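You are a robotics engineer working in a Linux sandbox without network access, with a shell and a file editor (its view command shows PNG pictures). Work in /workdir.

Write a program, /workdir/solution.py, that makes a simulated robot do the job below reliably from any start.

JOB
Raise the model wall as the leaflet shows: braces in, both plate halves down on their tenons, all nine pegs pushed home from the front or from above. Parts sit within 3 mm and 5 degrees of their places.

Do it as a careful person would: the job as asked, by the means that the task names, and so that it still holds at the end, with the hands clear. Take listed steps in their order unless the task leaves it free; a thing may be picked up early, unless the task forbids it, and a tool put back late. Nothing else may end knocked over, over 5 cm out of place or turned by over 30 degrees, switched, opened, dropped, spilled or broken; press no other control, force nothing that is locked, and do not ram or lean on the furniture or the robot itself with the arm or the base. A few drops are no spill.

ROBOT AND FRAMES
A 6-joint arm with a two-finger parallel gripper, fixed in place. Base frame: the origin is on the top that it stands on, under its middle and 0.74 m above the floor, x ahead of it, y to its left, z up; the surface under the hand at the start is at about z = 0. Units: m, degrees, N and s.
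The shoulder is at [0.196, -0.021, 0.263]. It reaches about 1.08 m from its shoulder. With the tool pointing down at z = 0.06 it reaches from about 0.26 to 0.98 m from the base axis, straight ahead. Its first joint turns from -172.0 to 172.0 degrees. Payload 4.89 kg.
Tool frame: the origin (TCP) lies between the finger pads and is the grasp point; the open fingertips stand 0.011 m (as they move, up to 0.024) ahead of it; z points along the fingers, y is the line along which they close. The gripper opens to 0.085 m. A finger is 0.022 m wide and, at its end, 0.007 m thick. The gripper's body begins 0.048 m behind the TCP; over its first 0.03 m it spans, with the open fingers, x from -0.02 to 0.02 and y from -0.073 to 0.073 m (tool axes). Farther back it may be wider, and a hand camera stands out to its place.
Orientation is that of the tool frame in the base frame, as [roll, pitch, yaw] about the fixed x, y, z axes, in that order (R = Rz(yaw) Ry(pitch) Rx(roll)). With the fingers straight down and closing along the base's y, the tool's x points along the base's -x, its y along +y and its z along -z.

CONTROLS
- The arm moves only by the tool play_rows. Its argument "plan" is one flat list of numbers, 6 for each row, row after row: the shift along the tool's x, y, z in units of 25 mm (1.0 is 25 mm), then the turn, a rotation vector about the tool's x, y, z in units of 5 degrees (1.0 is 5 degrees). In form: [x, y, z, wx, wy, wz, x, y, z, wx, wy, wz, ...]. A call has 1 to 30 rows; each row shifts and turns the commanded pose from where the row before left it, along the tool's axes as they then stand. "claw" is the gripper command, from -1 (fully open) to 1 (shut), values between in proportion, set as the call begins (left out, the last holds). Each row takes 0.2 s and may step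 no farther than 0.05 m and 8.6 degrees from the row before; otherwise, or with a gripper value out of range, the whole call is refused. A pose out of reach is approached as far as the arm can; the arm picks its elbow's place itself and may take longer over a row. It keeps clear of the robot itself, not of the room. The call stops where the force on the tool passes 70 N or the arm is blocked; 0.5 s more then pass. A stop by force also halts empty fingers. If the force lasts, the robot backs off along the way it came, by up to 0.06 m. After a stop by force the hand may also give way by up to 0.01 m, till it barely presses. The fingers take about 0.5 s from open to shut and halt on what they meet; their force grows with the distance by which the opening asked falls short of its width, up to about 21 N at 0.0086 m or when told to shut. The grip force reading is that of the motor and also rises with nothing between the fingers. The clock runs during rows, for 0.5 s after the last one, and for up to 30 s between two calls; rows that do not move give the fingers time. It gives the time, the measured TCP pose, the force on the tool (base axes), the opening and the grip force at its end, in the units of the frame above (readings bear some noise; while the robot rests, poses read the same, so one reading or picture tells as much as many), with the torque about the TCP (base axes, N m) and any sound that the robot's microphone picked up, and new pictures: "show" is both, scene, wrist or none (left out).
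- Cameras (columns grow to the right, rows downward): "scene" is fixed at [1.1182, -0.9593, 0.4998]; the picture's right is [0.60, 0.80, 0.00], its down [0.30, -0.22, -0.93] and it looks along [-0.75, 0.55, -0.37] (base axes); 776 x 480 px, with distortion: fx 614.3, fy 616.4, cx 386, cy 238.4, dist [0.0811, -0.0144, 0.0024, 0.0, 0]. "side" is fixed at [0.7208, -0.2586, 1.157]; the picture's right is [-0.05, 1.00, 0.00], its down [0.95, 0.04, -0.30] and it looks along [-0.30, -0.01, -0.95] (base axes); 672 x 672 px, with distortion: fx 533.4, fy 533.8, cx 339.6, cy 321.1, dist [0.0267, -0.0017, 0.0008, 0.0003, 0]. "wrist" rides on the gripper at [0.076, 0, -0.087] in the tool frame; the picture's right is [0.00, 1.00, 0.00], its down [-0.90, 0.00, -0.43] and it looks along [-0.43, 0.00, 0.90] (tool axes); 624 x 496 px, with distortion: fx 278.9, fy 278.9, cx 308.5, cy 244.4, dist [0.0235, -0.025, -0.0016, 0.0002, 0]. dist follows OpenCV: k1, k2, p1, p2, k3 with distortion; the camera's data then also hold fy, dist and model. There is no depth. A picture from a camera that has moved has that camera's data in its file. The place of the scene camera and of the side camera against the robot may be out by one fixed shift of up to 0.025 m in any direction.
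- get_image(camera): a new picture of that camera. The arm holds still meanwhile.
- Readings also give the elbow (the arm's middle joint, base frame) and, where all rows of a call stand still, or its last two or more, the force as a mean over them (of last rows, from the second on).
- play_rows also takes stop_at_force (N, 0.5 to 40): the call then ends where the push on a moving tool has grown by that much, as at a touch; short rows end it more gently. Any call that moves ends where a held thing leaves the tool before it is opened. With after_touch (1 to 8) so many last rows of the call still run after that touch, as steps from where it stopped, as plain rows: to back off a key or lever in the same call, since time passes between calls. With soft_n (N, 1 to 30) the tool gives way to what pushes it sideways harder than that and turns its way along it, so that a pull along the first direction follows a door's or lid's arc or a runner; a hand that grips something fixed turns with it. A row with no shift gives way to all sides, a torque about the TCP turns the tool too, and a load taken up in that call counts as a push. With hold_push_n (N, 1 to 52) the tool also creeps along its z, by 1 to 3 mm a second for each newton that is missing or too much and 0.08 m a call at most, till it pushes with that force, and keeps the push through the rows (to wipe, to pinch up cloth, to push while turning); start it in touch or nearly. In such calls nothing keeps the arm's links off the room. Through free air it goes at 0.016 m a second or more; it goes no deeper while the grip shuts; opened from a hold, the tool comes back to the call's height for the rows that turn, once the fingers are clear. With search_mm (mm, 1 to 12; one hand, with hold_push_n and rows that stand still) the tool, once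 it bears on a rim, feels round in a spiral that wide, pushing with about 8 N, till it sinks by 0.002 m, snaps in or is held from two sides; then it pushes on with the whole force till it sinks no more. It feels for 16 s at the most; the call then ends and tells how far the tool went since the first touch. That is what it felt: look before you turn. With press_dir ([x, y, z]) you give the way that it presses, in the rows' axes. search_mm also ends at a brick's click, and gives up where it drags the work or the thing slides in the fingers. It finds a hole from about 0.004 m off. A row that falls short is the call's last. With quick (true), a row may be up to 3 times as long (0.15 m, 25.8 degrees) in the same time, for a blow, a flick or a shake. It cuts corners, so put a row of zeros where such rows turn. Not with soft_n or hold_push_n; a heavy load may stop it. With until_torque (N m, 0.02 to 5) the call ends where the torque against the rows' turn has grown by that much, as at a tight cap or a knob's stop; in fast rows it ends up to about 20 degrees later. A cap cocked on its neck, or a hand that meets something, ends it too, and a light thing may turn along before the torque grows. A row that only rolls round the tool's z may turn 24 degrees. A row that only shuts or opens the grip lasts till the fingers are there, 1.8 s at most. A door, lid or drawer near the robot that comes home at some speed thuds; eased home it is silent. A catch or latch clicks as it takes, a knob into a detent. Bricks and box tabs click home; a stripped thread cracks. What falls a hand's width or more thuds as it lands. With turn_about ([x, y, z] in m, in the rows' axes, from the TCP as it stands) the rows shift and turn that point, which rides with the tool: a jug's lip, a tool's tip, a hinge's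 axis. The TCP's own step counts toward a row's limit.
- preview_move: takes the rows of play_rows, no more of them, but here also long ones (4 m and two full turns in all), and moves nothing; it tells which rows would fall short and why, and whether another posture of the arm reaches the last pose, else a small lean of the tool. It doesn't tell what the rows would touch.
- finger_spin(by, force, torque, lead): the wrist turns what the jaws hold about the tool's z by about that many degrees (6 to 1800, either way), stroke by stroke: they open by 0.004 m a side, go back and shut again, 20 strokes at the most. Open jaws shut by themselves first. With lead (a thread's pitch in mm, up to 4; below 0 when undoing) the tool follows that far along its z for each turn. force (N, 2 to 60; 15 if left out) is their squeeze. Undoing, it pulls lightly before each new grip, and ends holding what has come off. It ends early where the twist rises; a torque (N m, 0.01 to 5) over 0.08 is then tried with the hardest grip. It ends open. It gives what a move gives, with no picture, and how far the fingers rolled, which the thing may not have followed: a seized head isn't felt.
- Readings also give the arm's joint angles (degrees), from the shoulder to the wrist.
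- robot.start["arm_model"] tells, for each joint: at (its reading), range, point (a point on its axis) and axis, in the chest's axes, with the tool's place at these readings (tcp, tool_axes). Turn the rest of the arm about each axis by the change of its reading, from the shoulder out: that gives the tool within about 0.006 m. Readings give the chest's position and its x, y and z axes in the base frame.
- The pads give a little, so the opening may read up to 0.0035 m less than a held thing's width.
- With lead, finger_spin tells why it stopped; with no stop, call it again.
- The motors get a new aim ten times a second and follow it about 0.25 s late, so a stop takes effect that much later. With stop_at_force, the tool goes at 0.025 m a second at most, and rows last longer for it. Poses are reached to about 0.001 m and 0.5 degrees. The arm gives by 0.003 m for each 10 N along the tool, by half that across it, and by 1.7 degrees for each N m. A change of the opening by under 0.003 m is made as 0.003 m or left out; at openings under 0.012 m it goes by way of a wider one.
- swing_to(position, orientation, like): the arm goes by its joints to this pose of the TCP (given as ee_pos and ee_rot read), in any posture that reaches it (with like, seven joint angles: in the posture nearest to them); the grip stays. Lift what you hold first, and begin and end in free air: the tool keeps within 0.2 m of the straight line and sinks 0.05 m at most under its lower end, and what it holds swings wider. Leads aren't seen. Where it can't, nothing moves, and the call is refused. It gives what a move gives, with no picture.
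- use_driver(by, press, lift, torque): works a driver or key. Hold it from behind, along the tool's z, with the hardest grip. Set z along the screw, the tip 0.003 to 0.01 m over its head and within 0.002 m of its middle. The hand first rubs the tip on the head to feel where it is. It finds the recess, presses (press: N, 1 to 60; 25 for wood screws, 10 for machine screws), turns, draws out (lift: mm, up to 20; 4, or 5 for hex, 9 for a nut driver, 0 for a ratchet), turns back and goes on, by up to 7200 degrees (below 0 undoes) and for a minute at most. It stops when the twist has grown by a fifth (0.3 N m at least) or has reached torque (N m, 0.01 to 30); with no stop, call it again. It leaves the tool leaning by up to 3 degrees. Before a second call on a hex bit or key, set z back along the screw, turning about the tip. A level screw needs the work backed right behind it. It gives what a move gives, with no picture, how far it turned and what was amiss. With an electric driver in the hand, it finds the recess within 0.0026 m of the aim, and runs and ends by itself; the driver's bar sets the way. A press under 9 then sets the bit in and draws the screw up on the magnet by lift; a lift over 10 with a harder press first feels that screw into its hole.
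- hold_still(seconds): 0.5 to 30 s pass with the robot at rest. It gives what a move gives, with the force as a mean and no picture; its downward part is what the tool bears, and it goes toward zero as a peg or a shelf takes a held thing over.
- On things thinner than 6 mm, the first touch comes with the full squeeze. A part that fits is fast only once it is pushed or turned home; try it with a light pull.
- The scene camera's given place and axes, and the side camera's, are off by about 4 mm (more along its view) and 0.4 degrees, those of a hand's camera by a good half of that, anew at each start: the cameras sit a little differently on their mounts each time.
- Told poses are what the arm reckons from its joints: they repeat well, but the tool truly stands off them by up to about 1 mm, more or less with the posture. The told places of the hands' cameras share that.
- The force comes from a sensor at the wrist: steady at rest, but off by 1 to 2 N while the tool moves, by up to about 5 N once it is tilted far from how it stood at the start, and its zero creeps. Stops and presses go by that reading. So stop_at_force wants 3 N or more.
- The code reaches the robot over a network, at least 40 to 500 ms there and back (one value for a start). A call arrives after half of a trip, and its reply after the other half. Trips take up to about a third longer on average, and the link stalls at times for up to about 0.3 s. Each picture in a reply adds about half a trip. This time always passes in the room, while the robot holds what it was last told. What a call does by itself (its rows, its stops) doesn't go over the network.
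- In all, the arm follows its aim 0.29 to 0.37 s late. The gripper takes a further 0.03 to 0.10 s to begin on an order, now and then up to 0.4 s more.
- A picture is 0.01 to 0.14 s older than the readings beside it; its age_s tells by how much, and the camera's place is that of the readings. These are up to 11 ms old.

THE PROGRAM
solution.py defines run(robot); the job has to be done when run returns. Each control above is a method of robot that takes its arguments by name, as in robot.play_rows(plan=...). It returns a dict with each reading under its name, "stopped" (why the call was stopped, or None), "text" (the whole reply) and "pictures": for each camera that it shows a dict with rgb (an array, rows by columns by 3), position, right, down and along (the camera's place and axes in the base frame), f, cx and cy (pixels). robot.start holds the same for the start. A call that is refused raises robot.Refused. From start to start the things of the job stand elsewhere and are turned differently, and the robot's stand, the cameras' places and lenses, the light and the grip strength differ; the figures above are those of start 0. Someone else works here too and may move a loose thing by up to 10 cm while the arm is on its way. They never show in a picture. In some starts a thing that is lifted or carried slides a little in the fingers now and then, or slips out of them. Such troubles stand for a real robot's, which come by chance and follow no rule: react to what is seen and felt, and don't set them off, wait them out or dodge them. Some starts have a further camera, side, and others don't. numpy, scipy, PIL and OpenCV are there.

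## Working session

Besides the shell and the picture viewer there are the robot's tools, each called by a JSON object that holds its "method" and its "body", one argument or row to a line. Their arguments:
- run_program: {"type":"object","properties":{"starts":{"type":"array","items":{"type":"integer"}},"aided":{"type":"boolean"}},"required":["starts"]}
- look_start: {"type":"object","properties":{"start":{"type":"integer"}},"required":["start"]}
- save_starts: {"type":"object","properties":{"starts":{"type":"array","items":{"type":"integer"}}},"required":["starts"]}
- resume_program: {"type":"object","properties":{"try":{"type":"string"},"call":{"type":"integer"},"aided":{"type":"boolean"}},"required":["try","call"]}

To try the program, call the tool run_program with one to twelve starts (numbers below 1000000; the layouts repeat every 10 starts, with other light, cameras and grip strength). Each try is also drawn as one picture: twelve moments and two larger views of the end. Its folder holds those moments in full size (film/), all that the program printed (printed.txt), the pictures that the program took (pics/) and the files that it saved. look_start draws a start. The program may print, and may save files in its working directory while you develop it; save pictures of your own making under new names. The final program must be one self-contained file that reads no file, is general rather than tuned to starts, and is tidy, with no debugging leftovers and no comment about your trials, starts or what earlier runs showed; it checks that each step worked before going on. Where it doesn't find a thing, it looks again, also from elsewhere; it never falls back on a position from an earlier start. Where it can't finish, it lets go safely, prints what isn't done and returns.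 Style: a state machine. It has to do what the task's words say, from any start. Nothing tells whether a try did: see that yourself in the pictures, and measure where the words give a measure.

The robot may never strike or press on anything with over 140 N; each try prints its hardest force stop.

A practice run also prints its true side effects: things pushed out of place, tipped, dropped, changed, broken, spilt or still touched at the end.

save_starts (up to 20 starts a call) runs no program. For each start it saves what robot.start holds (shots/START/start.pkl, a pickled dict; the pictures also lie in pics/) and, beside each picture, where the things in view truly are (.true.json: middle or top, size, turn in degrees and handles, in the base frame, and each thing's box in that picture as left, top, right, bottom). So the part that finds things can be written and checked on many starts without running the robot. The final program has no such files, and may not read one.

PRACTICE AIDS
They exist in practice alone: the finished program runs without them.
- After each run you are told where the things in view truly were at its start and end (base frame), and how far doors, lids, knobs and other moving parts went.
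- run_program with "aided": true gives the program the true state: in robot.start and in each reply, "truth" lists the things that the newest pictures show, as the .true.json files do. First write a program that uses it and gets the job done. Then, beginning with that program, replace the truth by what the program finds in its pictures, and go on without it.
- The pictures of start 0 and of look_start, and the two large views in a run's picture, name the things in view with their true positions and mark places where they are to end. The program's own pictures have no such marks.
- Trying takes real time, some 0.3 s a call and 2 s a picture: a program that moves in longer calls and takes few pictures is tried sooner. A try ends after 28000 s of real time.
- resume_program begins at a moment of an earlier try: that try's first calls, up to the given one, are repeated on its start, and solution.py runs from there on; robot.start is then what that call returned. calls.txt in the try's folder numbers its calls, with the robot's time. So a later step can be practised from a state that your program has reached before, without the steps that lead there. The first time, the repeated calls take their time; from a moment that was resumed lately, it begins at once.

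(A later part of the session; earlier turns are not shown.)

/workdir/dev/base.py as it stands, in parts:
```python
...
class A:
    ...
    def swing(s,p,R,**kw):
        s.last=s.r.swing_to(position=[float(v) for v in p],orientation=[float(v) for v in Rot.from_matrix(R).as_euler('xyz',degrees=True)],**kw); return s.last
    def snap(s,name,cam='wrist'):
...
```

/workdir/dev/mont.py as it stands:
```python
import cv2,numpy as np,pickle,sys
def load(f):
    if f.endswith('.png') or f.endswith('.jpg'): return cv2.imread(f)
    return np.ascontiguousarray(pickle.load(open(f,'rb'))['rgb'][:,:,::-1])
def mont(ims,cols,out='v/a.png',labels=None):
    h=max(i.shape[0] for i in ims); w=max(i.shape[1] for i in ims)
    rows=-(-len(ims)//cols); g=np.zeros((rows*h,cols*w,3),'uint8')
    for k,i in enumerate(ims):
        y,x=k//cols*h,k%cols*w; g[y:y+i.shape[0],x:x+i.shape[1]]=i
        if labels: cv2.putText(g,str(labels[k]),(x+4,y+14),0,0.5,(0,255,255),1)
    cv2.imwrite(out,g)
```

View /workdir/v/a.png

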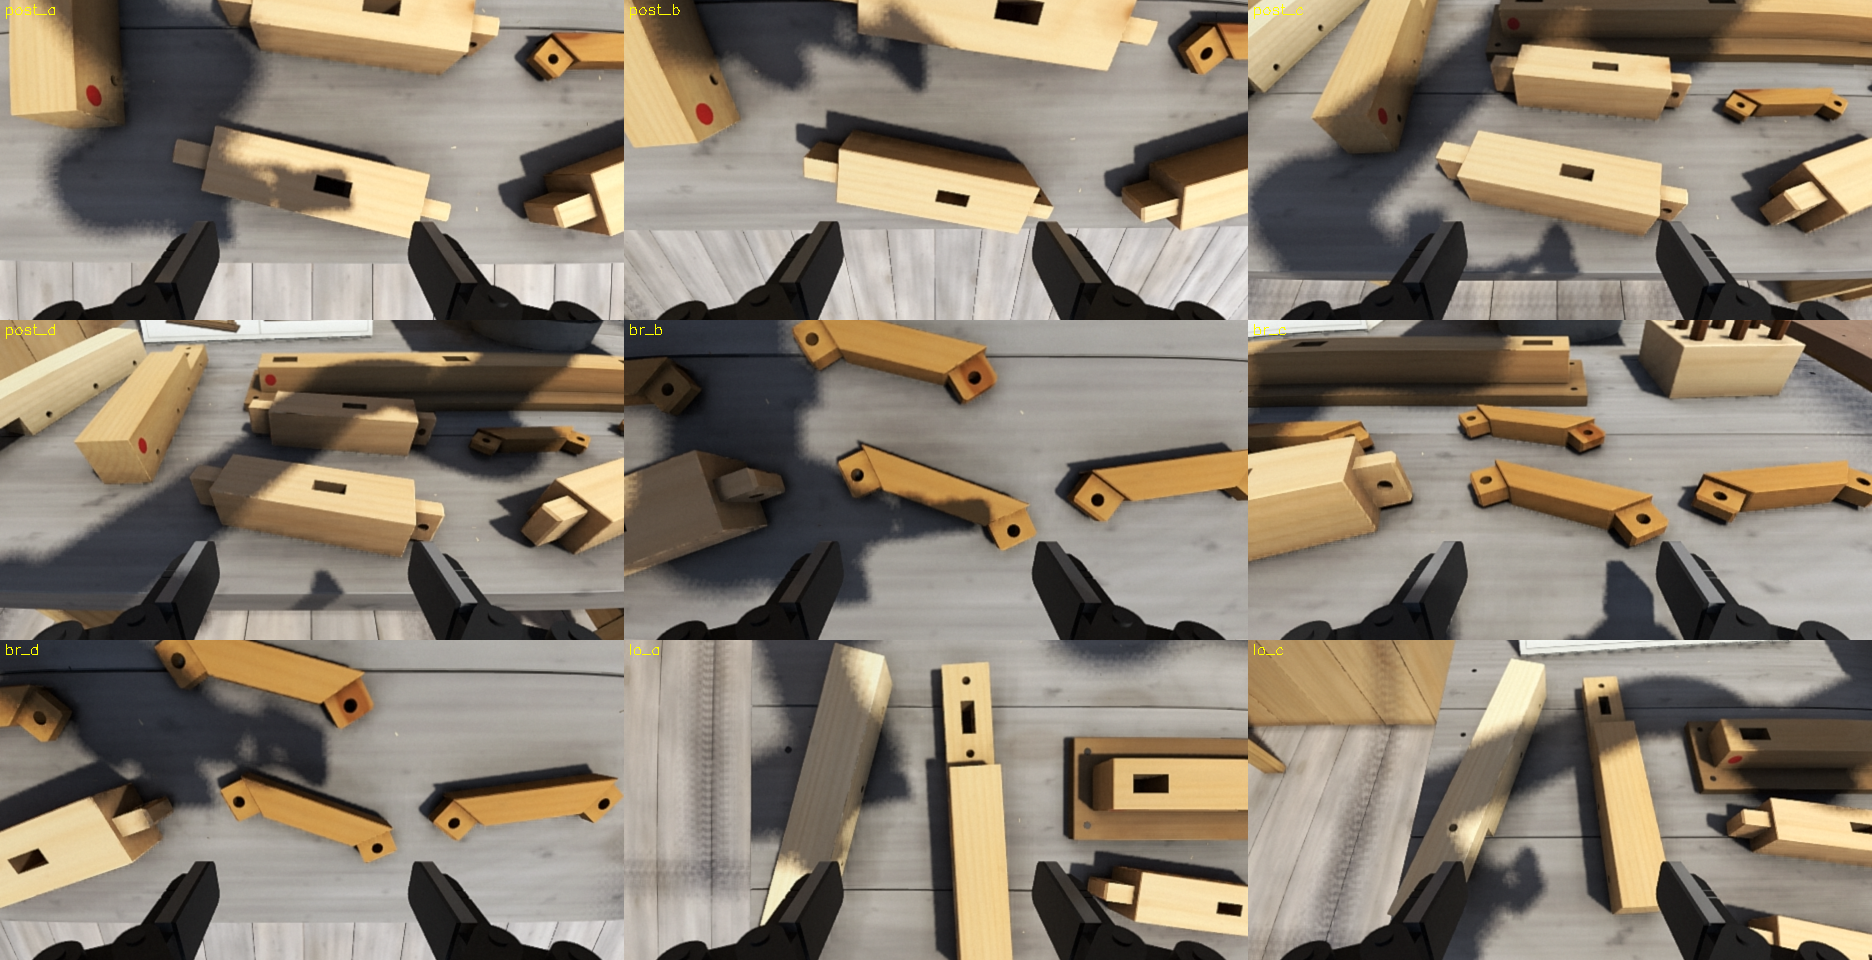

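View /workdir/v/b.png

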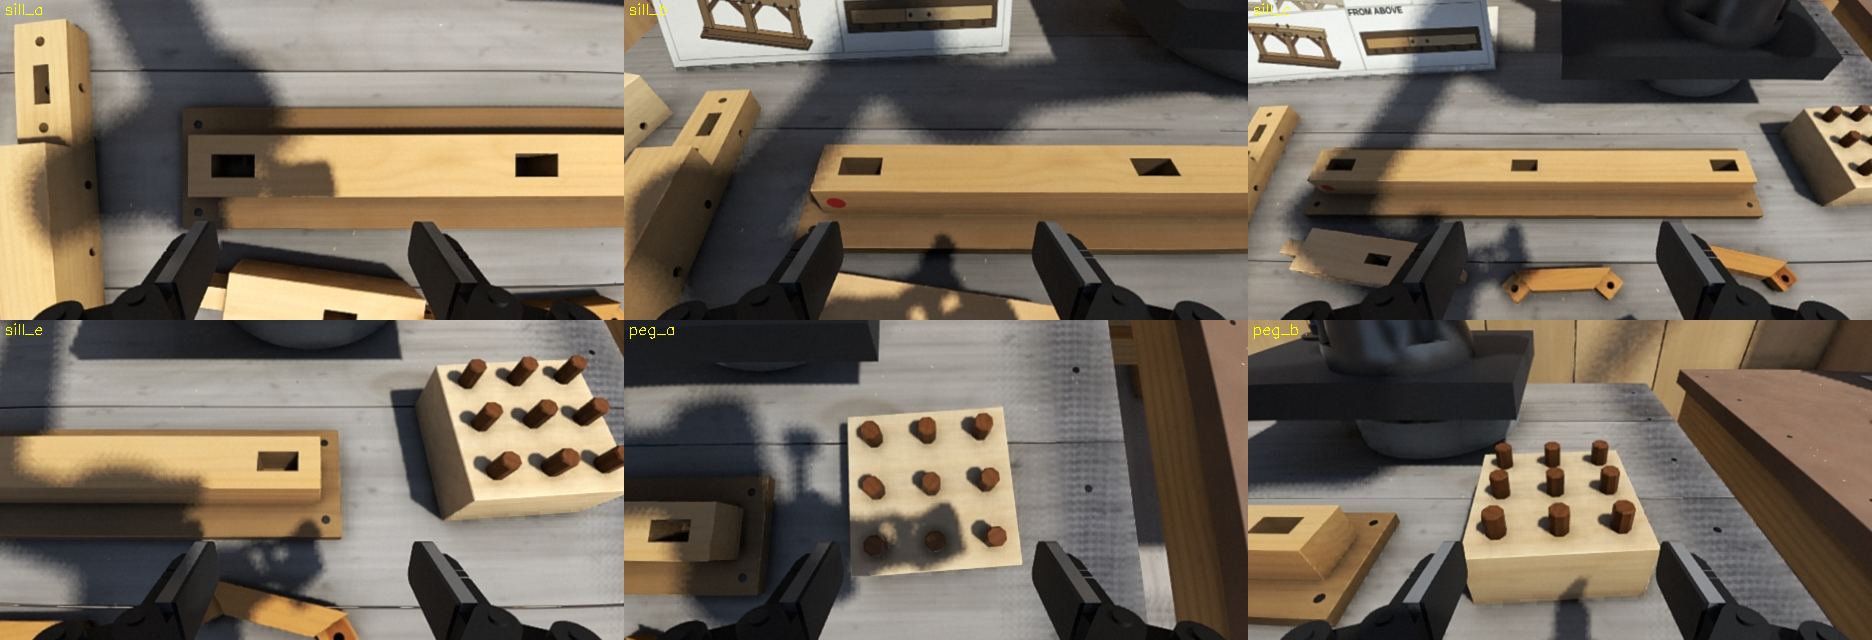

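```bash
cd /workdir; python3 -c "
import sys; sys.path.insert(0,'dev')
from mont import *
def c(n,x,y,w=120,h=90,s=5):
    return cv2.resize(load(f'runs/003_start0/{n}.pkl')[y:y+h,x:x+w],None,fx=s,fy=s,interpolation=cv2.INTER_CUBIC)
mont([c('br_c',70,180),c('br_b',330,220),c('br_c',320,215),c('post_d',500,210),c('post_a',160,170),c('peg_b',215,215)],3)
"
```

```text
(no output)
```

View /workdir/v/a.png

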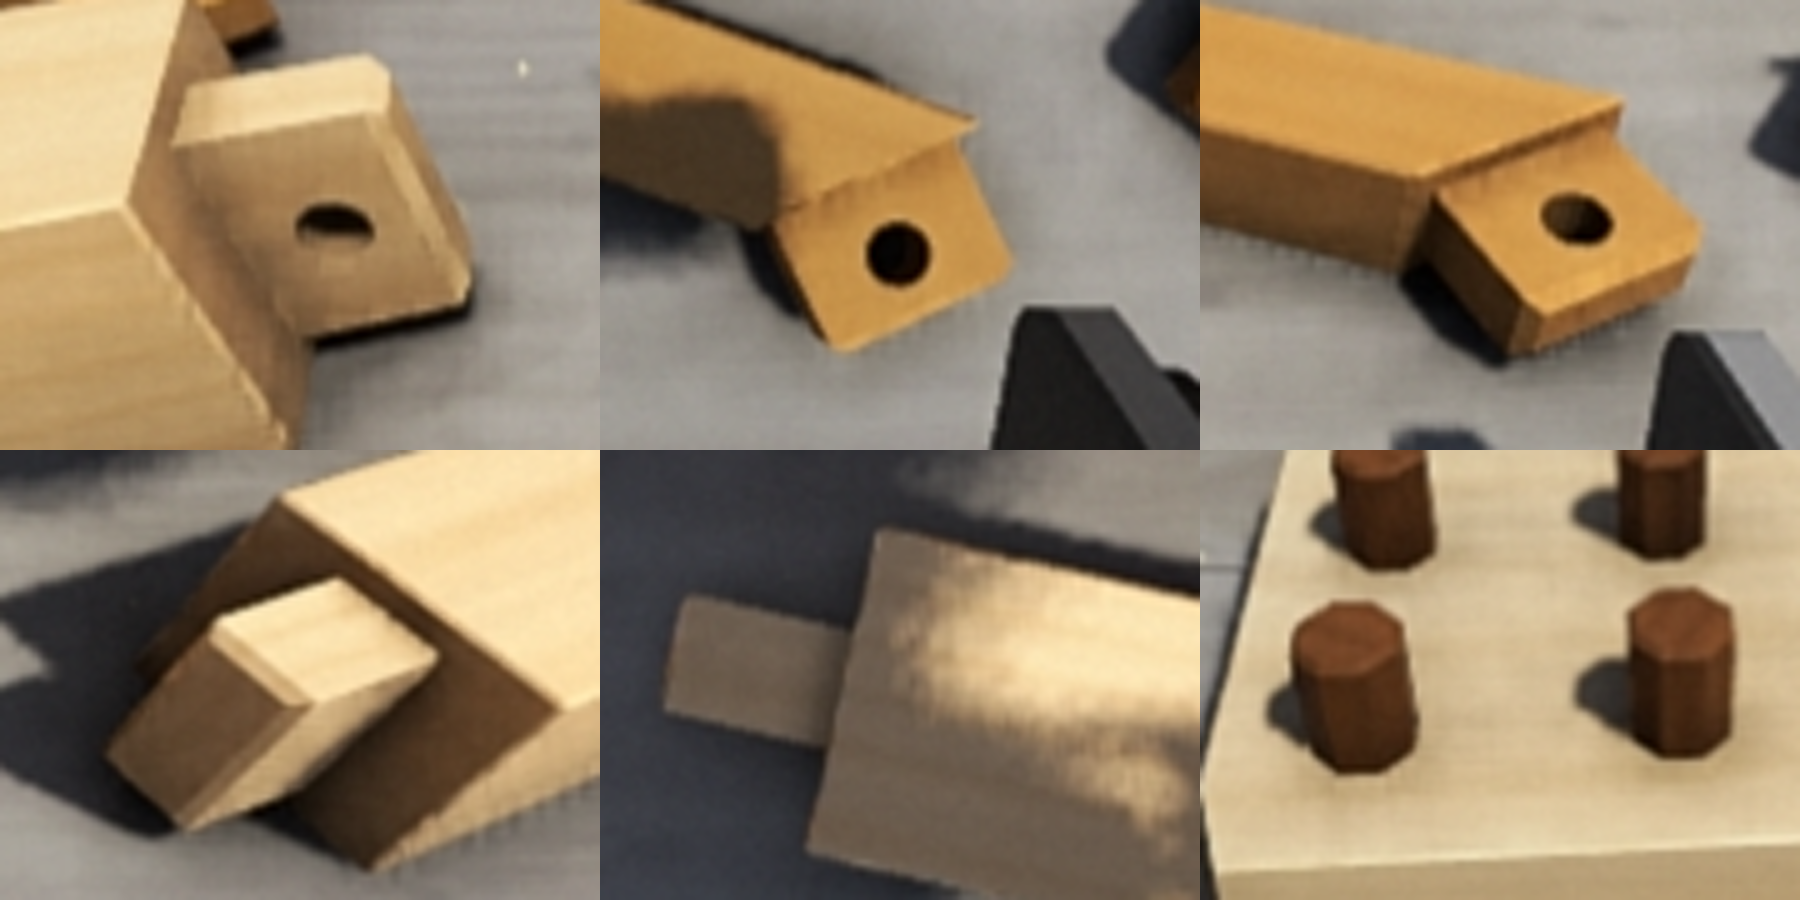

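```bash
cd /workdir; cat > dev/geo.py <<'EOF'
import numpy as np, cv2, pickle
def proj(pic,P):
    Rc=np.array([pic['right'],pic['down'],pic['along']]); q=(P-pic['position'])@Rc.T
    x,y=q[...,0]/q[...,2],q[...,1]/q[...,2]; k1,k2,p1,p2,k3=pic['dist']; r=x*x+y*y; g=1+r*(k1+r*(k2+r*k3))
    return np.stack([pic['f']*(x*g+2*p1*x*y+p2*(r+2*x*x))+pic['cx'],pic['fy']*(y*g+p1*(r+2*y*y)+2*p2*x*y)+pic['cy']],-1)
def ortho(pic,o,ex,ey,xr,yr,s=6,grid=10):
    xs=np.arange(xr[0],xr[1],1/s); ys=np.arange(yr[1],yr[0],-1/s)
    P=np.array(o)+xs[None,:,None]*np.array(ex)/1000+ys[:,None,None]*np.array(ey)/1000
    uv=proj(pic,P).astype('float32'); im=cv2.remap(np.ascontiguousarray(pic['rgb'][:,:,::-1]),uv[...,0],uv[...,1],cv2.INTER_CUBIC)
    ov=im.copy()
    for x in range(-(-xr[0]//grid)*grid,xr[1],grid):
        u=int((x-xr[0])*s); cv2.line(ov,(u,0),(u,im.shape[0]),(255,255,0),1)
    for y in range(-(-yr[0]//grid)*grid,yr[1],grid):
        v=int((yr[1]-y)*s); cv2.line(ov,(0,v),(im.shape[1],v),(255,255,0),1)
    im=cv2.addWeighted(im,0.7,ov,0.3,0)
    for x in range(-(-xr[0]//grid)*grid,xr[1],grid*2): cv2.putText(im,str(x),(int((x-xr[0])*s),12),0,0.4,(255,255,255),1)
    for y in range(-(-yr[0]//grid)*grid,yr[1],grid): cv2.putText(im,str(y),(0,int((yr[1]-y)*s)),0,0.4,(255,255,255),1)
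    return im
def ax(deg): a=np.radians(deg); return [np.cos(a),np.sin(a),0],[-np.sin(a),np.cos(a),0]
EOF
python3 -c "
import sys; sys.path.insert(0,'dev')
from mont import *; from geo import *
def P(n): return pickle.load(open(f'runs/003_start0/{n}.pkl','rb'))
a=ortho(P('post_a'),[0.494,-0.444,0.04],*ax(77),(-110,110),(-30,30),s=4)
b=ortho(P('post_a'),[0.494,-0.444,0.034],*ax(77),(-110,110),(-30,30),s=4)
c=ortho(P('br_b'),[0.466,-0.003,0.018],*ax(70),(-70,70),(-20,20),s=6)
d=ortho(P('br_b'),[0.466,-0.003,0.014],*ax(70),(-70,70),(-20,20),s=6)
e=ortho(P('lo_b'),[0.303,-0.624,0.024],*ax(-176),(40,170),(-30,30),s=4)
f=ortho(P('sill_a'),[0.29,-0.22,0.042],*ax(90),(-260,40),(-30,50),s=3)
mont([a,b,c,d,e,f],2)
"
```

```text
(no output)
```

View /workdir/v/a.png

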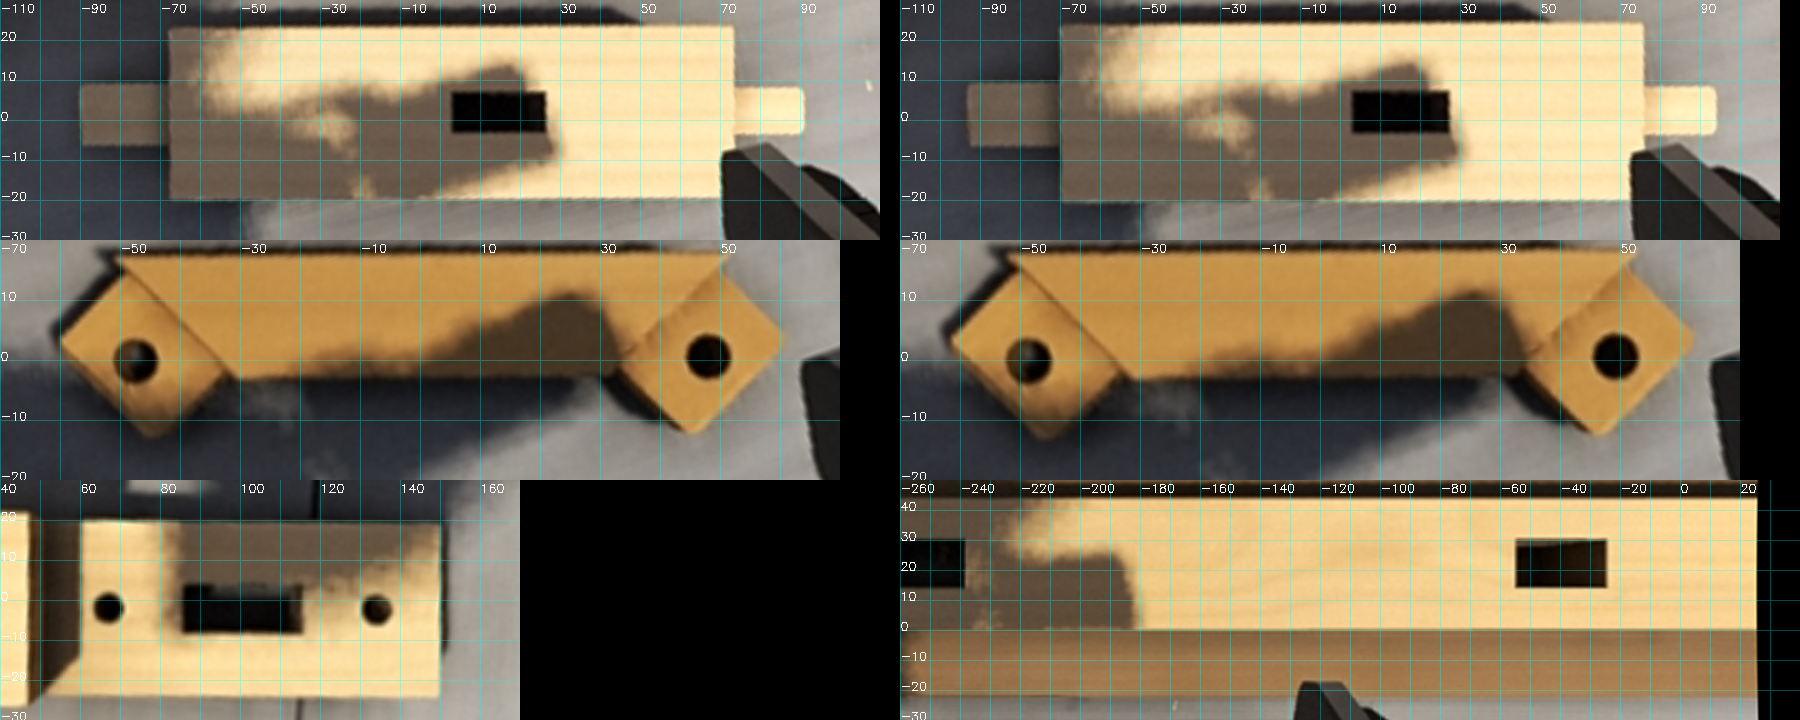

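```bash
cd /workdir; cat > dev/meas.py <<'EOF'
"""Dev tool: joint fit of part dimensions, poses and camera calibration."""
import numpy as np, cv2, pickle
from scipy.spatial import ConvexHull
from scipy.spatial.transform import Rotation as Rot
from scipy.optimize import least_squares
def H(p=(0,0,0),R=None):
    T=np.eye(4); T[:3,3]=p
    if R is not None: T[:3,:3]=R
    return T
def rz(d): return Rot.from_euler('z',d,degrees=True).as_matrix()
def ry(d): return Rot.from_euler('y',d,degrees=True).as_matrix()
def rx(d): return Rot.from_euler('x',d,degrees=True).as_matrix()
def tw(x): return H(x[:3]*1e-3,Rot.from_rotvec(np.radians(x[3:])).as_matrix())
def ap(T,P): return P@T[:3,:3].T+T[:3,3]
class S:
    def __init__(s): s.seg=[]; s.dec=[]; s.sol=[]
    def loft(s,*polys):
        polys=[np.array(p,float)*1e-3 for p in polys]; n=len(polys[0])
        for p in polys:
            for i in range(n): s.seg.append((p[i],p[(i+1)%n])); s.dec.append(0)
        for a,b in zip(polys,polys[1:]):
            for i in range(n): s.seg.append((a[i],b[i])); s.dec.append(0)
        s.sol.append(np.vstack(polys))
    def box(s,x0,x1,y0,y1,z0,z1): s.loft(*[[(x0,y0,z),(x1,y0,z),(x1,y1,z),(x0,y1,z)] for z in (z0,z1)])
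    def loop(s,p):
        p=np.array(p,float)*1e-3
        for i in range(len(p)): s.seg.append((p[i],p[(i+1)%len(p)])); s.dec.append(1)
    def circle(s,c,axis,r):
        a=np.arange(16)*np.pi/8; E=np.eye(3); r=r/np.cos(np.pi/16)
        s.loop(np.array(c)+r*(np.cos(a)[:,None]*E[(axis+1)%3]+np.sin(a)[:,None]*E[(axis+2)%3]))
    def rect(s,c,axis,h):
        E=np.eye(3); i,j=[k for k in range(3) if k!=axis]
        s.loop([np.array(c)+a*h[0]*E[i]+b*h[1]*E[j] for a,b in ((-1,-1),(1,-1),(1,1),(-1,1))])
    def finish(s,step=0.002):
        s.planes=[np.unique(np.round(ConvexHull(v).equations,7),axis=0) for v in s.sol]
        G=np.array(s.seg); idx=[];t=[]
        for i,(a,b) in enumerate(G):
            L=np.linalg.norm(b-a); n=max(1,int(L/step)); idx+= [i]*n; t+=list((np.arange(n)+0.5)/n)
        idx=np.array(idx);t=np.array(t); P=G[idx,0]+t[:,None]*(G[idx,1]-G[idx,0]); T=G[idx,1]-G[idx,0]; T/=np.linalg.norm(T,axis=1)[:,None]+1e-12
        U=np.cross(T,[0.31,0.57,0.76]);U/=np.linalg.norm(U,axis=1)[:,None]+1e-12;V=np.cross(T,U); occ=0
        for a in np.arange(24)*np.pi/12+0.0123:
            Q=P+2e-4*(np.cos(a)*U+np.sin(a)*V); ins=np.zeros(len(P),bool)
            for pl in s.planes: ins|=((Q@pl[:,:3].T+pl[:,3])<1e-6).all(1)
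            occ=occ+ins
        keep=(np.array(s.dec)[idx]==1)|((np.abs(occ-12)>1)&(occ<23))
        s.idx,s.t=idx[keep],t[keep]; return s
    def pts(s,ref):
        G=np.array(s.seg); a,b=G[ref.idx,0],G[ref.idx,1]; return a+ref.t[:,None]*(b-a),(b-a)/np.linalg.norm(b-a,axis=1)[:,None]
def rectz(hx,hy,z,cx=0): return [(cx-hx,-hy,z),(cx+hx,-hy,z),(cx+hx,hy,z),(cx-hx,hy,z)]
def post(d):
    s=S(); Hh=d['pH']; s.box(-d['pX']/2,d['pX']/2,-d['pY']/2,d['pY']/2,0,Hh)
    c=d['pc']; s.loft(rectz(d['fX']/2,d['fY']/2,0),rectz(d['fX']/2,d['fY']/2,-d['fL']+c),rectz(d['fX']/2-c,d['fY']/2-c,-d['fL']))
    c=d['tc']; s.loft(rectz(d['tX']/2,d['tY']/2,Hh),rectz(d['tX']/2,d['tY']/2,Hh+d['tL']-c),rectz(d['tX']/2-c,d['tY']/2-c,Hh+d['tL']))
    for k in(-1,1):
        s.rect((k*d['pX']/2,0,d['mZ']),0,(d['mY']/2,d['mH']/2)); s.circle((0,k*d['tY']/2,Hh+d['hZ']),1,d['hD']/2)
    return s
def brace(d):
    # x along, y towards the long side, z across; origin in the body's middle
    s=S(); w=d['bW']/2; L=d['bL']/2; t=d['bT']/2
    s.loft(*[[(-L+w,-w,z),(L-w,-w,z),(L+w,w,z),(-L-w,w,z)] for z in(-t,t)])
    for k in(-1,1):
        o=np.array([k*L,0,0.]); n=np.array([k,-1,0])/2**.5; u=np.array([k,1,0])/2**.5; e=np.array([0,0,1.]); c=d['bc']; o=o+u*d['bo']
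        s.loft(*[[o+n*l+a*u*(d['btW']/2-c1)+b*e*(d['btT']/2-c2) for a,b in((-1,-1),(1,-1),(1,1),(-1,1))] for l,c1,c2 in((0,0,0),(d['btL']-c,0,0),(d['btL'],c,d['bc2']))])
        for z in(-1,1): s.circle(o+n*d['bhL']+u*d['bhU']+z*e*d['btT']/2,2,d['bhD']/2)
    return s
def sill(d):
    s=S(); s.box(-d['BL']/2,d['BL']/2,-d['BW']/2,d['BW']/2,0,d['BH']); s.box(-d['sL']/2,d['sL']/2,-d['sW']/2,d['sW']/2,d['BH'],d['sH'])
    for k in(-1,0,1): s.rect((k*d['bay'],0,d['sH']),2,(d['smX']/2,d['smY']/2))
    return s
def lower(d):
    s=S(); e=-d['lE']; s.box(e,-d['lap'],-22,22,0,d['plH']); s.box(-d['lap'],d['lap2'],-22,22,0,d['lapH'])
    s.rect((0,0,d['lapH']),2,(d['lmX']/2,d['lmY']/2))
    for k in(-1,1):
        s.circle((k*d['vX'],0,d['lapH']),2,d['vD']/2)
        for x in(0,-d['bX'],-d['bay']+d['bX'],-d['bay']): s.circle((x,k*22,d['phZ'] if x in(0,-d['bay']) else d['pbZ']),1,d['phD']/2)
    return s
def upper(d):
    s=S(); s.box(d['lap'],d['uE'],-22,22,0,d['plH']); s.box(-d['lap3'],d['lap'],-22,22,d['lapH'],d['plH'])
    for k in(-1,1):
        s.circle((k*d['vX'],0,d['plH']),2,d['vD']/2)
        for x in(d['bX'],d['bay']-d['bX'],d['bay']): s.circle((x,k*22,d['phZ'] if x in(0,d['bay']) else d['pbZ']),1,d['phD']/2)
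    return s
def block(d):
    s=S(); h=d['kW']/2; s.box(-h,h,-h,h,0,d['kH'])
    a=np.arange(8)*np.pi/4+np.pi/8; r=d['gD']/2/np.cos(np.pi/8)
    for i in(-1,0,1):
        for j in(-1,0,1): s.loft(*[[(i*d['kP']+r*np.cos(t),j*d['kP']+r*np.sin(t),z) for t in a] for z in(d['kH'],d['gZ'])])
    return s
def proj(pic,q):
    x,y=q[...,0]/q[...,2],q[...,1]/q[...,2]; k1,k2,p1,p2,k3=pic['dist']; r=x*x+y*y; g=1+r*(k1+r*(k2+r*k3))
    return np.stack([pic['f']*(x*g+2*p1*x*y+p2*(r+2*x*x))+pic['cx'],pic['fy']*(y*g+p1*(r+2*y*y)+2*p2*x*y)+pic['cy']],-1)
def camT(pic): return H(pic['position'],Rot.from_matrix(np.column_stack([pic['right'],pic['down'],pic['along']])).as_matrix())
def hidden(P,c,planes):
    out=np.zeros(len(P),bool); D=c-P
    for pl in planes:
        a=P@pl[:,:3].T+pl[:,3]+5e-5; b=D@pl[:,:3].T
        with np.errstate(all='ignore'): t=-a/b
        lo=np.where(b<0,t,0).max(1); hi=np.where(b>0,t,1).min(1); out|=(np.maximum(lo,0)<np.minimum(hi,1))
    return out
def edges(img,uv,n,rng):
    s=np.arange(-rng-1.5,rng+1.6,0.5); t=np.stack([-n[:,1],n[:,0]],1); prof=0
    for o in(-1,0,1):
        Q=(uv[:,None]+s[None,:,None]*n[:,None]+o*t[:,None]).astype('float32'); prof=prof+cv2.remap(img,Q[...,0],Q[...,1],cv2.INTER_CUBIC)/3
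    g=np.linalg.norm(prof[:,2:]-prof[:,:-2],axis=2); s=s[1:-1]
    pk=np.zeros_like(g,bool); pk[:,1:-1]=(g[:,1:-1]>=g[:,:-2])&(g[:,1:-1]>g[:,2:])
    sc=np.where(pk,np.minimum(g,40)*np.exp(-0.5*(s/rng)**2*2),0); k=sc.argmax(1).clip(1,len(s)-2); i=np.arange(len(g))
    a,b,c=g[i,k-1],g[i,k],g[i,k+1]; off=0.5*(a-c)/np.minimum(a-2*b+c,-1e-6)
    return s[k]+0.5*off.clip(-1,1),np.where(sc.max(1)>0,b,0)
class Prob:
    def __init__(s,D,bodies,pics,free):
        s.D=dict(D); s.bodies=bodies; s.pics=pics; s.free=free; s.cal=np.zeros(6); s.vp=np.zeros((len(pics),6)); s.bp=np.zeros((len(bodies),6)); s.D0=dict(D)
        s.vs=np.array([.3,.3,.3,.03,.03,.03])
    def cam(s,k,cal=None,vp=None):
        p=s.pics[k]; return camT(p)@tw(s.cal if cal is None else cal)@tw(s.vp[k] if vp is None else vp)
    def pose(s,j,bp=None):
        b=s.bodies[j]; x=s.bp[j] if bp is None else bp; T=b['T'](s.D); return H(T[:3,3])@tw(x)@H((0,0,0),T[:3,:3])
    def match(s,rng):
        s.ref={b['f']:b['f'](s.D).finish() for b in s.bodies}; s.M=[]
        for k,p in enumerate(s.pics):
            C=s.cam(k); Ci=np.linalg.inv(C); img=p['rgb'].astype('float32'); allp=[]
            for j,b in enumerate(s.bodies):
                if b.get('only') is not None and k not in b['only']: continue
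                ref=s.ref[b['f']]; P,T=ref.pts(ref); W=s.pose(j); P=ap(W,P); T=T@W[:3,:3].T; q=ap(Ci,P)
                ok=(q[:,2]>0.03)&(np.abs(q[:,0]/q[:,2])<1.05)&(np.abs(q[:,1]/q[:,2])<0.85)&(np.linalg.norm(q,axis=1)<0.36); uv=proj(p,q)
                if not b.get('hand'): ok&=~(uv[:,1]>278+np.maximum(0,np.abs(np.abs(uv[:,0]-308)-115)-25)*0.8)
                ok&=(uv[:,0]>8)&(uv[:,0]<615)&(uv[:,1]>8)&(uv[:,1]<488)
                i=np.where(ok)[0]
                for j2,b2 in enumerate(s.bodies):
                    if b2.get('only') is not None and k not in b2['only']: continue
                    if len(i): Wi=np.linalg.inv(s.pose(j2)); i=i[~hidden(ap(Wi,P[i]),ap(Wi,C[:3,3]),s.ref[b2['f']].planes)]
                if len(i)<10: continue
                t=proj(p,ap(Ci,P[i]+1e-3*T[i]))-uv[i]; t/=np.linalg.norm(t,axis=1)[:,None]; n=np.stack([-t[:,1],t[:,0]],1)
                d=uv[i][None]-uv[i][:,None]; dn=np.abs((d*n[:,None]).sum(2)); dt=np.abs((d*t[:,None]).sum(2))
                crowd=((dn>0.4)&(dn<2.6)&(dt<2.5)&(np.abs(n@n.T)>0.95)&~(np.array(ref.dec)[ref.idx[i]]==1)[:,None]).any(1)
                off,g=edges(img,uv[i],n,rng); m=(g>7)&~crowd
                s.M.append((k,j,i[m],n[m],uv[i][m]+off[m,None]*n[m],np.minimum(g[m]/25,1)))
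    def res(s,D,cal,vp,bp,pts=None):
        if pts is None: pts={f:f(D).pts(r)[0] for f,r in s.ref.items()}
        old=s.D; s.D=D; out=[]
        for k,j,i,n,q,w in s.M: out.append(((proj(s.pics[k],ap(np.linalg.inv(s.cam(k,cal,vp[k]))@s.pose(j,bp[j]),pts[s.bodies[j]['f']][i]))-q)*n).sum(1))
        s.D=old; return np.concatenate(out)
    def step(s,scale,dims=True):
        pts={f:f(s.D).pts(r)[0] for f,r in s.ref.items()}; r=s.res(s.D,s.cal,s.vp,s.bp,pts); w=np.concatenate([m[5] for m in s.M]); kk=np.concatenate([[m[0]]*len(m[2]) for m in s.M]); jj=np.concatenate([[m[1]]*len(m[2]) for m in s.M])
        w=w/(1+(r/scale)**2)**2/1.0**2; J=[];x0=[];sg=[];e=1e-2; E=np.eye(6)*e
        for a in range(6): J.append((s.res(s.D,s.cal+E[a],s.vp,s.bp,pts)-r)/e); x0.append(s.cal[a]); sg.append([3,3,3,.4,.4,.4][a])
        dv=[(s.res(s.D,s.cal,s.vp+E[a],s.bp,pts)-r)/e for a in range(6)]; db=[(s.res(s.D,s.cal,s.vp,s.bp+E[a],pts)-r)/e for a in range(6)]
        for k in range(len(s.pics)):
            for a in range(6): J.append(dv[a]*(kk==k)); x0.append(s.vp[k,a]); sg.append(s.vs[a])
        for j,b in enumerate(s.bodies):
            for a in range(6): J.append(db[a]*(jj==j)); x0.append(s.bp[j,a]); sg.append(b.get('sg',[10,10,.05,.02,.02,5])[a])
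        free=s.free if dims else []
        for f in free:
            D=dict(s.D); D[f]+=e; J.append((s.res(D,s.cal,s.vp,s.bp)-r)/e); x0.append(s.D[f]-s.D0[f]); sg.append(5)
        J=np.array(J).T; x0=np.array(x0); I=1/np.array(sg)**2; A=J.T@(J*w[:,None])+np.diag(I); dx=-np.linalg.solve(A,J.T@(w*r)+I*x0)
        s.cal=s.cal+dx[:6]; n=6+s.vp.size; s.vp=s.vp+dx[6:n].reshape(-1,6); s.bp=s.bp+dx[n:n+s.bp.size].reshape(-1,6); n+=s.bp.size; s.sd=np.sqrt(np.diag(np.linalg.inv(A)))[n:]
        for f,v in zip(free,dx[n:]): s.D[f]+=v
        return np.median(np.abs(r)),len(r)
    def draw(s,k,z=2):
        im=cv2.resize(np.ascontiguousarray(s.pics[k]['rgb'][:,:,::-1]),None,fx=z,fy=z,interpolation=cv2.INTER_CUBIC)
        for kk,j,i,n,q,w in s.M:
            if kk!=k: continue
            r=s.ref[s.bodies[j]['f']]; uv=proj(s.pics[k],ap(np.linalg.inv(s.cam(k))@s.pose(j),r.pts(r)[0][i])); e=np.abs(((uv-q)*n).sum(1))
            for (u,v),ee in zip(uv,e): cv2.circle(im,(int(((u+.5)*z-.5)*8),int(((v+.5)*z-.5)*8)),6,(0,255,0) if ee<0.5 else (0,0,255),-1,cv2.LINE_AA,3)
        return im
D=dict(pX=40,pY=44,pH=145,pc=1.5,tc=2,fX=30,fY=16,fL=26,tX=30,tY=12,tL=20,mZ=86,mY=10.5,mH=24,hZ=10,hD=7.6,
 bW=21,bL=86,bT=18,bc=1.5,bc2=0.01,bo=-1.5,btW=23,btT=10,btL=18,bhL=9,bhU=0,bhD=7.6,
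 BL=500,BW=94,BH=10,sL=476,sW=44,sH=42,bay=208,smX=30.5,smY=16.5,
 lE=250,uE=250,lap=46,lap2=46,lap3=46,plH=48,lapH=24,lmX=30,lmY=12.5,vX=33.5,vD=7.6,bX=78,phZ=10,pbZ=10,phD=7.6,kW=110,kH=50,kP=40,gD=13,gZ=68)
EOF
cat > dev/m1.py <<'EOF'
import sys; sys.path.insert(0,'dev')
from meas import *; from mont import mont
N='post_a post_b post_c post_d lo_a lo_b lo_c sill_a sill_b sill_c sill_d br_a br_b br_c br_d sill_e peg_a peg_b'.split()
pics=[pickle.load(open(f'runs/003_start0/{n}.pkl','rb')) for n in N]
B=[]
for c,y in (((.494,-.444),77),((.378,-.414),82),((.486,-.189),109)): B.append(dict(f=post,T=lambda d,c=c,y=y:H((*c,d['pX']/2e3),rz(y)@ry(90))@H((0,0,-.0695))))
for c,y in (((.399,-.215),92),((.379,-.029),77),((.466,-.003),70),((.457,.142),98)): B.append(dict(f=brace,T=lambda d,c=c,y=y:H((*c,d['bT']/2e3),rz(y))@H((0,.005,0))))
B.append(dict(f=lower,T=lambda d:H((.303,-.624,0),rz(-176))@H((.102,0,0))))
B.append(dict(f=upper,T=lambda d:H((.31,-.766,0),rz(165))@H((-.102,0,0))))
B.append(dict(f=sill,T=lambda d:H((.27,-.26,0),rz(90))))
B.append(dict(f=block,T=lambda d:H((.24,.167,0),rz(94))))
if __name__=='__main__':
  P=Prob(D,B,pics,[]); P.match(3)
  from geo import ortho,ax
  def L(n): return pickle.load(open(f'runs/003_start0/{n}.pkl','rb'))
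  mont([ortho(L('all'),[.27,-.26,.042],*ax(90),(-280,280),(-60,60),s=2.5,grid=20),ortho(L('lo_c'),[.31,-.766,.048],*ax(165),(-180,180),(-60,60),s=3.5),ortho(L('post_d'),np.array([.303,-.624,0])+rz(-176)@[0,-.022,0],ax(-176)[0],[0,0,1],(-180,180),(-10,60),s=3.5),ortho(L('post_d'),np.array([.31,-.766,0])+rz(165)@[0,-.022,0],ax(165)[0],[0,0,1],(-180,180),(-10,60),s=3.5)],1)
EOF
python3 dev/m1.py
```

```text
(no output)
```

View /workdir/v/a.png

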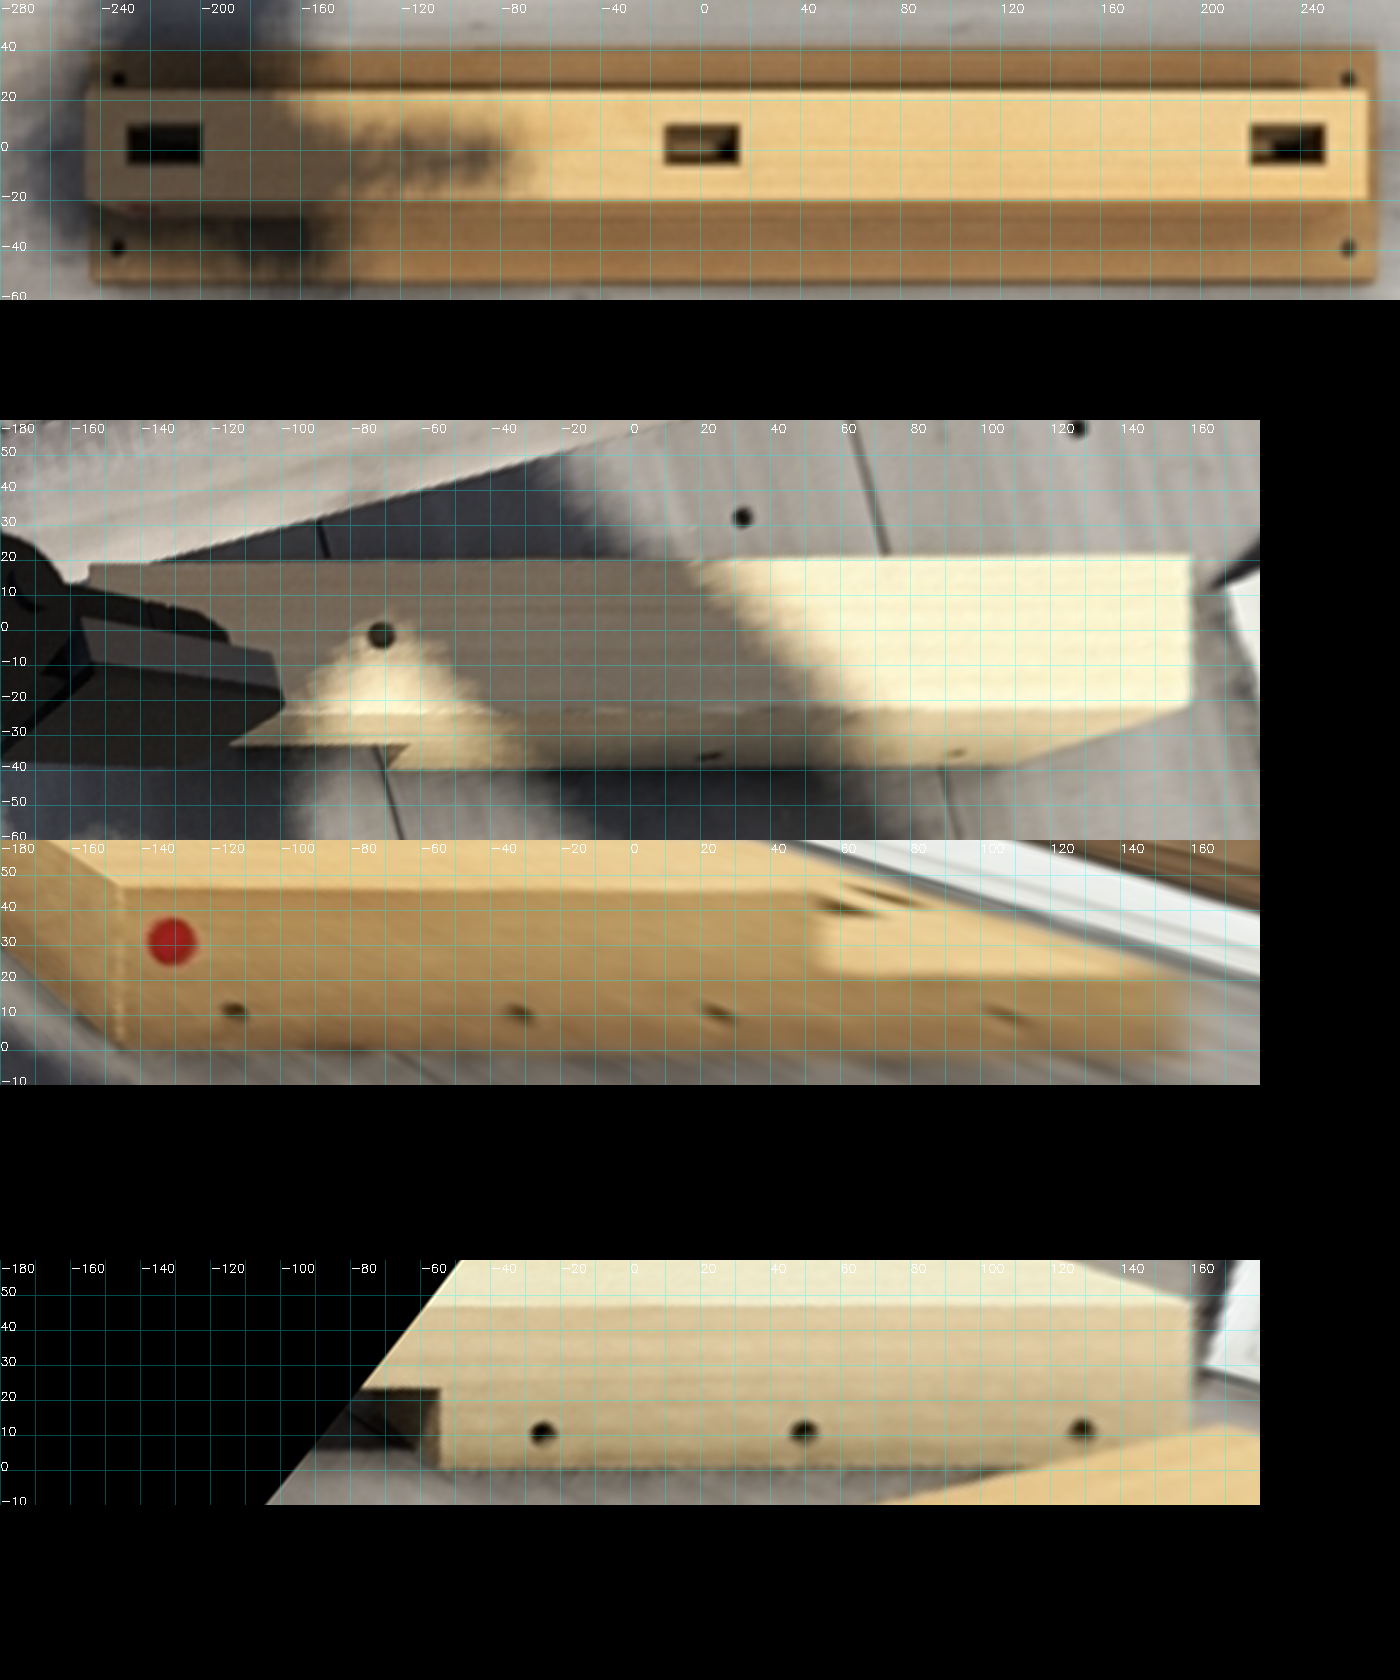

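```bash
cd /workdir; python3 - <<'EOF'
s=open('dev/meas.py').read()
s=s.replace("s.box(-d['BL']/2,d['BL']/2,-d['BW']/2,d['BW']/2,0,d['BH']); s.box(-d['sL']/2,d['sL']/2,","s.box(-d['bay']-d['BL'],d['bay2']+d['BL'],-d['BW']/2,d['BW2']/2,0,d['BH']); s.box(-d['bay']-d['sL'],d['bay2']+d['sL'],")
s=s.replace("for k in(-1,0,1): s.rect((k*d['bay'],0,d['sH'])","for k in(-d['bay'],0,d['bay2']): s.rect((k,0,d['sH'])")
s=s.replace("for x in(d['bX'],d['bay']-d['bX'],d['bay']): s.circle((x,k*22,d['phZ'] if x in(0,d['bay'])","for x in(d['bX'],d['bay2']-d['bX'],d['bay2']): s.circle((x,k*22,d['phZ'] if x in(0,d['bay2'])")
s=s.replace("BL=500,BW=94,BH=10,sL=476,sW=44,sH=42,bay=208","BL=48,BW=100,BW2=100,BH=10,sL=32,sW=44,sH=42,bay=215,bay2=235").replace("lE=250,uE=250,lap=46,lap2=46,lap3=46","lE=247,uE=267,lap=50,lap2=50,lap3=50").replace("bX=78","bX=80")
open('dev/meas.py','w').write(s)
s=open('dev/m1.py').read()
s=s[:s.index("if __name__")].replace(".102,0,0))))\nB.append(dict(f=upper",".0985,0,0))))\nB.append(dict(f=upper").replace("-.102","-.1085")
s+='''if __name__=='__main__':
  P=Prob(D,B,pics,[k for k in D if k not in('pc','tc','bc','bc2','pX')])
  for it,(rng,sc) in enumerate([(8,4),(8,3),(6,3),(6,2),(5,2),(4,1),(3,1),(3,.7),(2,.5),(2,.5),(2,.4),(2,.4),(2,.4)]):
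    P.match(rng); print(P.step(sc,it>=2))
  np.set_printoptions(precision=2,suppress=True); print(P.cal); print(P.vp); print(P.bp)
  print(' '.join(f"{k}={P.D[k]:.2f}({s:.2f})" for k,s in zip(P.free,P.sd)))
  P.match(2); pickle.dump((P.D,P.cal,P.bp),open('dev/fit1.pkl','wb'))
  mont([P.draw(k)[100:660] for k in (3,13,8,17)],2)
'''
open('dev/m1.py','w').write(s)
EOF
time python3 dev/m1.py
```

```text
(np.float64(2.2906692326068345), 21314)
(np.float64(0.8991541899740354), 21730)
(np.float64(0.4746773149817075), 21645)
(np.float64(0.3513390421866177), 21737)
(np.float64(0.29871353507033394), 21609)
(np.float64(0.25782324373714255), 21367)
(np.float64(0.23387235403070944), 21304)
(np.float64(0.22857886552807852), 21300)
(np.float64(0.21784806251516164), 21104)
(np.float64(0.21365694701672594), 21115)
(np.float64(0.21020886301999248), 21119)
(np.float64(0.20758999884134274), 21115)
(np.float64(0.2047020047902799), 21109)
[-0.82  1.93 -2.95 -0.1   0.06  0.04]
[[-0.09  0.2  -0.33 -0.01 -0.01  0.  ]
 [-0.06  0.51 -0.25 -0.02 -0.    0.03]
 [ 0.03 -0.29 -0.14  0.    0.01 -0.02]
 [ 0.17 -0.42 -0.04  0.01  0.02 -0.03]
 [-0.21  0.13  0.03 -0.   -0.    0.01]
 [-0.11  0.18  0.22 -0.   -0.    0.  ]
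 [-0.03  0.18 -0.03 -0.01  0.01 -0.  ]
 [ 0.11  0.12  0.2  -0.   -0.01  0.  ]
 [ 0.12 -0.18  0.43 -0.    0.01 -0.03]
 [ 0.16 -0.05 -0.04  0.    0.01 -0.03]
 [ 0.06 -0.18  0.4   0.    0.01  0.03]
 [ 0.01  0.25 -0.   -0.01 -0.01  0.  ]
 [-0.09  0.11 -0.17 -0.01 -0.01  0.  ]
 [-0.04 -0.16 -0.23  0.02 -0.   -0.01]
 [-0.13  0.12 -0.15 -0.   -0.01  0.  ]
 [-0.08 -0.15 -0.05  0.02 -0.01  0.03]
 [ 0.06 -0.2  -0.04  0.01  0.    0.01]
 [ 0.1  -0.15  0.16  0.    0.01 -0.01]]
[[ 1.03  0.37 -0.04 -0.01  0.    0.25]
 [ 0.45  1.32 -0.05 -0.01  0.   -0.08]
 [ 1.17  0.8  -0.04 -0.01 -0.    0.4 ]
 [ 0.44  0.26  0.02 -0.   -0.   -0.17]
 [ 0.74  0.98 -0.01  0.    0.   -0.21]
 [-0.03  0.49  0.02 -0.    0.    0.39]
 [ 0.47  0.99  0.    0.    0.   -0.32]
 [ 0.18  1.39  0.03 -0.01 -0.02 -0.44]
 [-0.18  1.36 -0.   -0.   -0.    0.34]
 [ 0.14  0.98  0.04 -0.03 -0.   -0.04]
 [ 0.1   1.12 -0.01  0.    0.   -0.2 ]]
pY=43.79(0.05) pH=143.60(0.10) fX=30.19(0.15) fY=16.22(0.09) fL=26.20(0.11) tX=30.29(0.17) tY=12.20(0.09) tL=21.04(0.10) mZ=83.64(0.11) mY=10.43(0.13) mH=24.01(0.17) hZ=10.31(0.16) hD=7.86(0.23) bW=20.97(0.05) bL=84.42(0.14) bT=17.18(0.08) bo=0.21(0.07) btW=24.12(0.08) btT=10.42(0.12) btL=18.75(0.08) bhL=10.57(0.07) bhU=0.02(0.06) bhD=7.64(0.07) BL=50.08(0.13) BW=100.09(0.11) BW2=102.41(0.16) BH=10.76(0.08) sL=32.22(0.13) sW=44.05(0.05) sH=43.02(0.08) bay=215.09(0.19) bay2=234.45(0.25) smX=30.58(0.19) smY=16.36(0.11) lE=247.21(0.18) uE=266.64(0.31) lap=50.47(0.12) lap2=50.16(0.15) lap3=50.00(5.00) plH=47.08(0.10) lapH=23.63(0.14) lmX=30.63(0.31) lmY=12.58(0.19) vX=34.02(0.13) vD=7.49(0.17) bX=80.02(0.17) phZ=10.30(0.24) pbZ=10.28(0.20) phD=7.18(0.18) kW=120.16(0.14) kH=48.92(0.14) kP=40.05(0.05) gD=12.77(0.07) gZ=66.53(0.14)
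real	0m28.184s
user	0m43.527s
sys	0m0.577s
```

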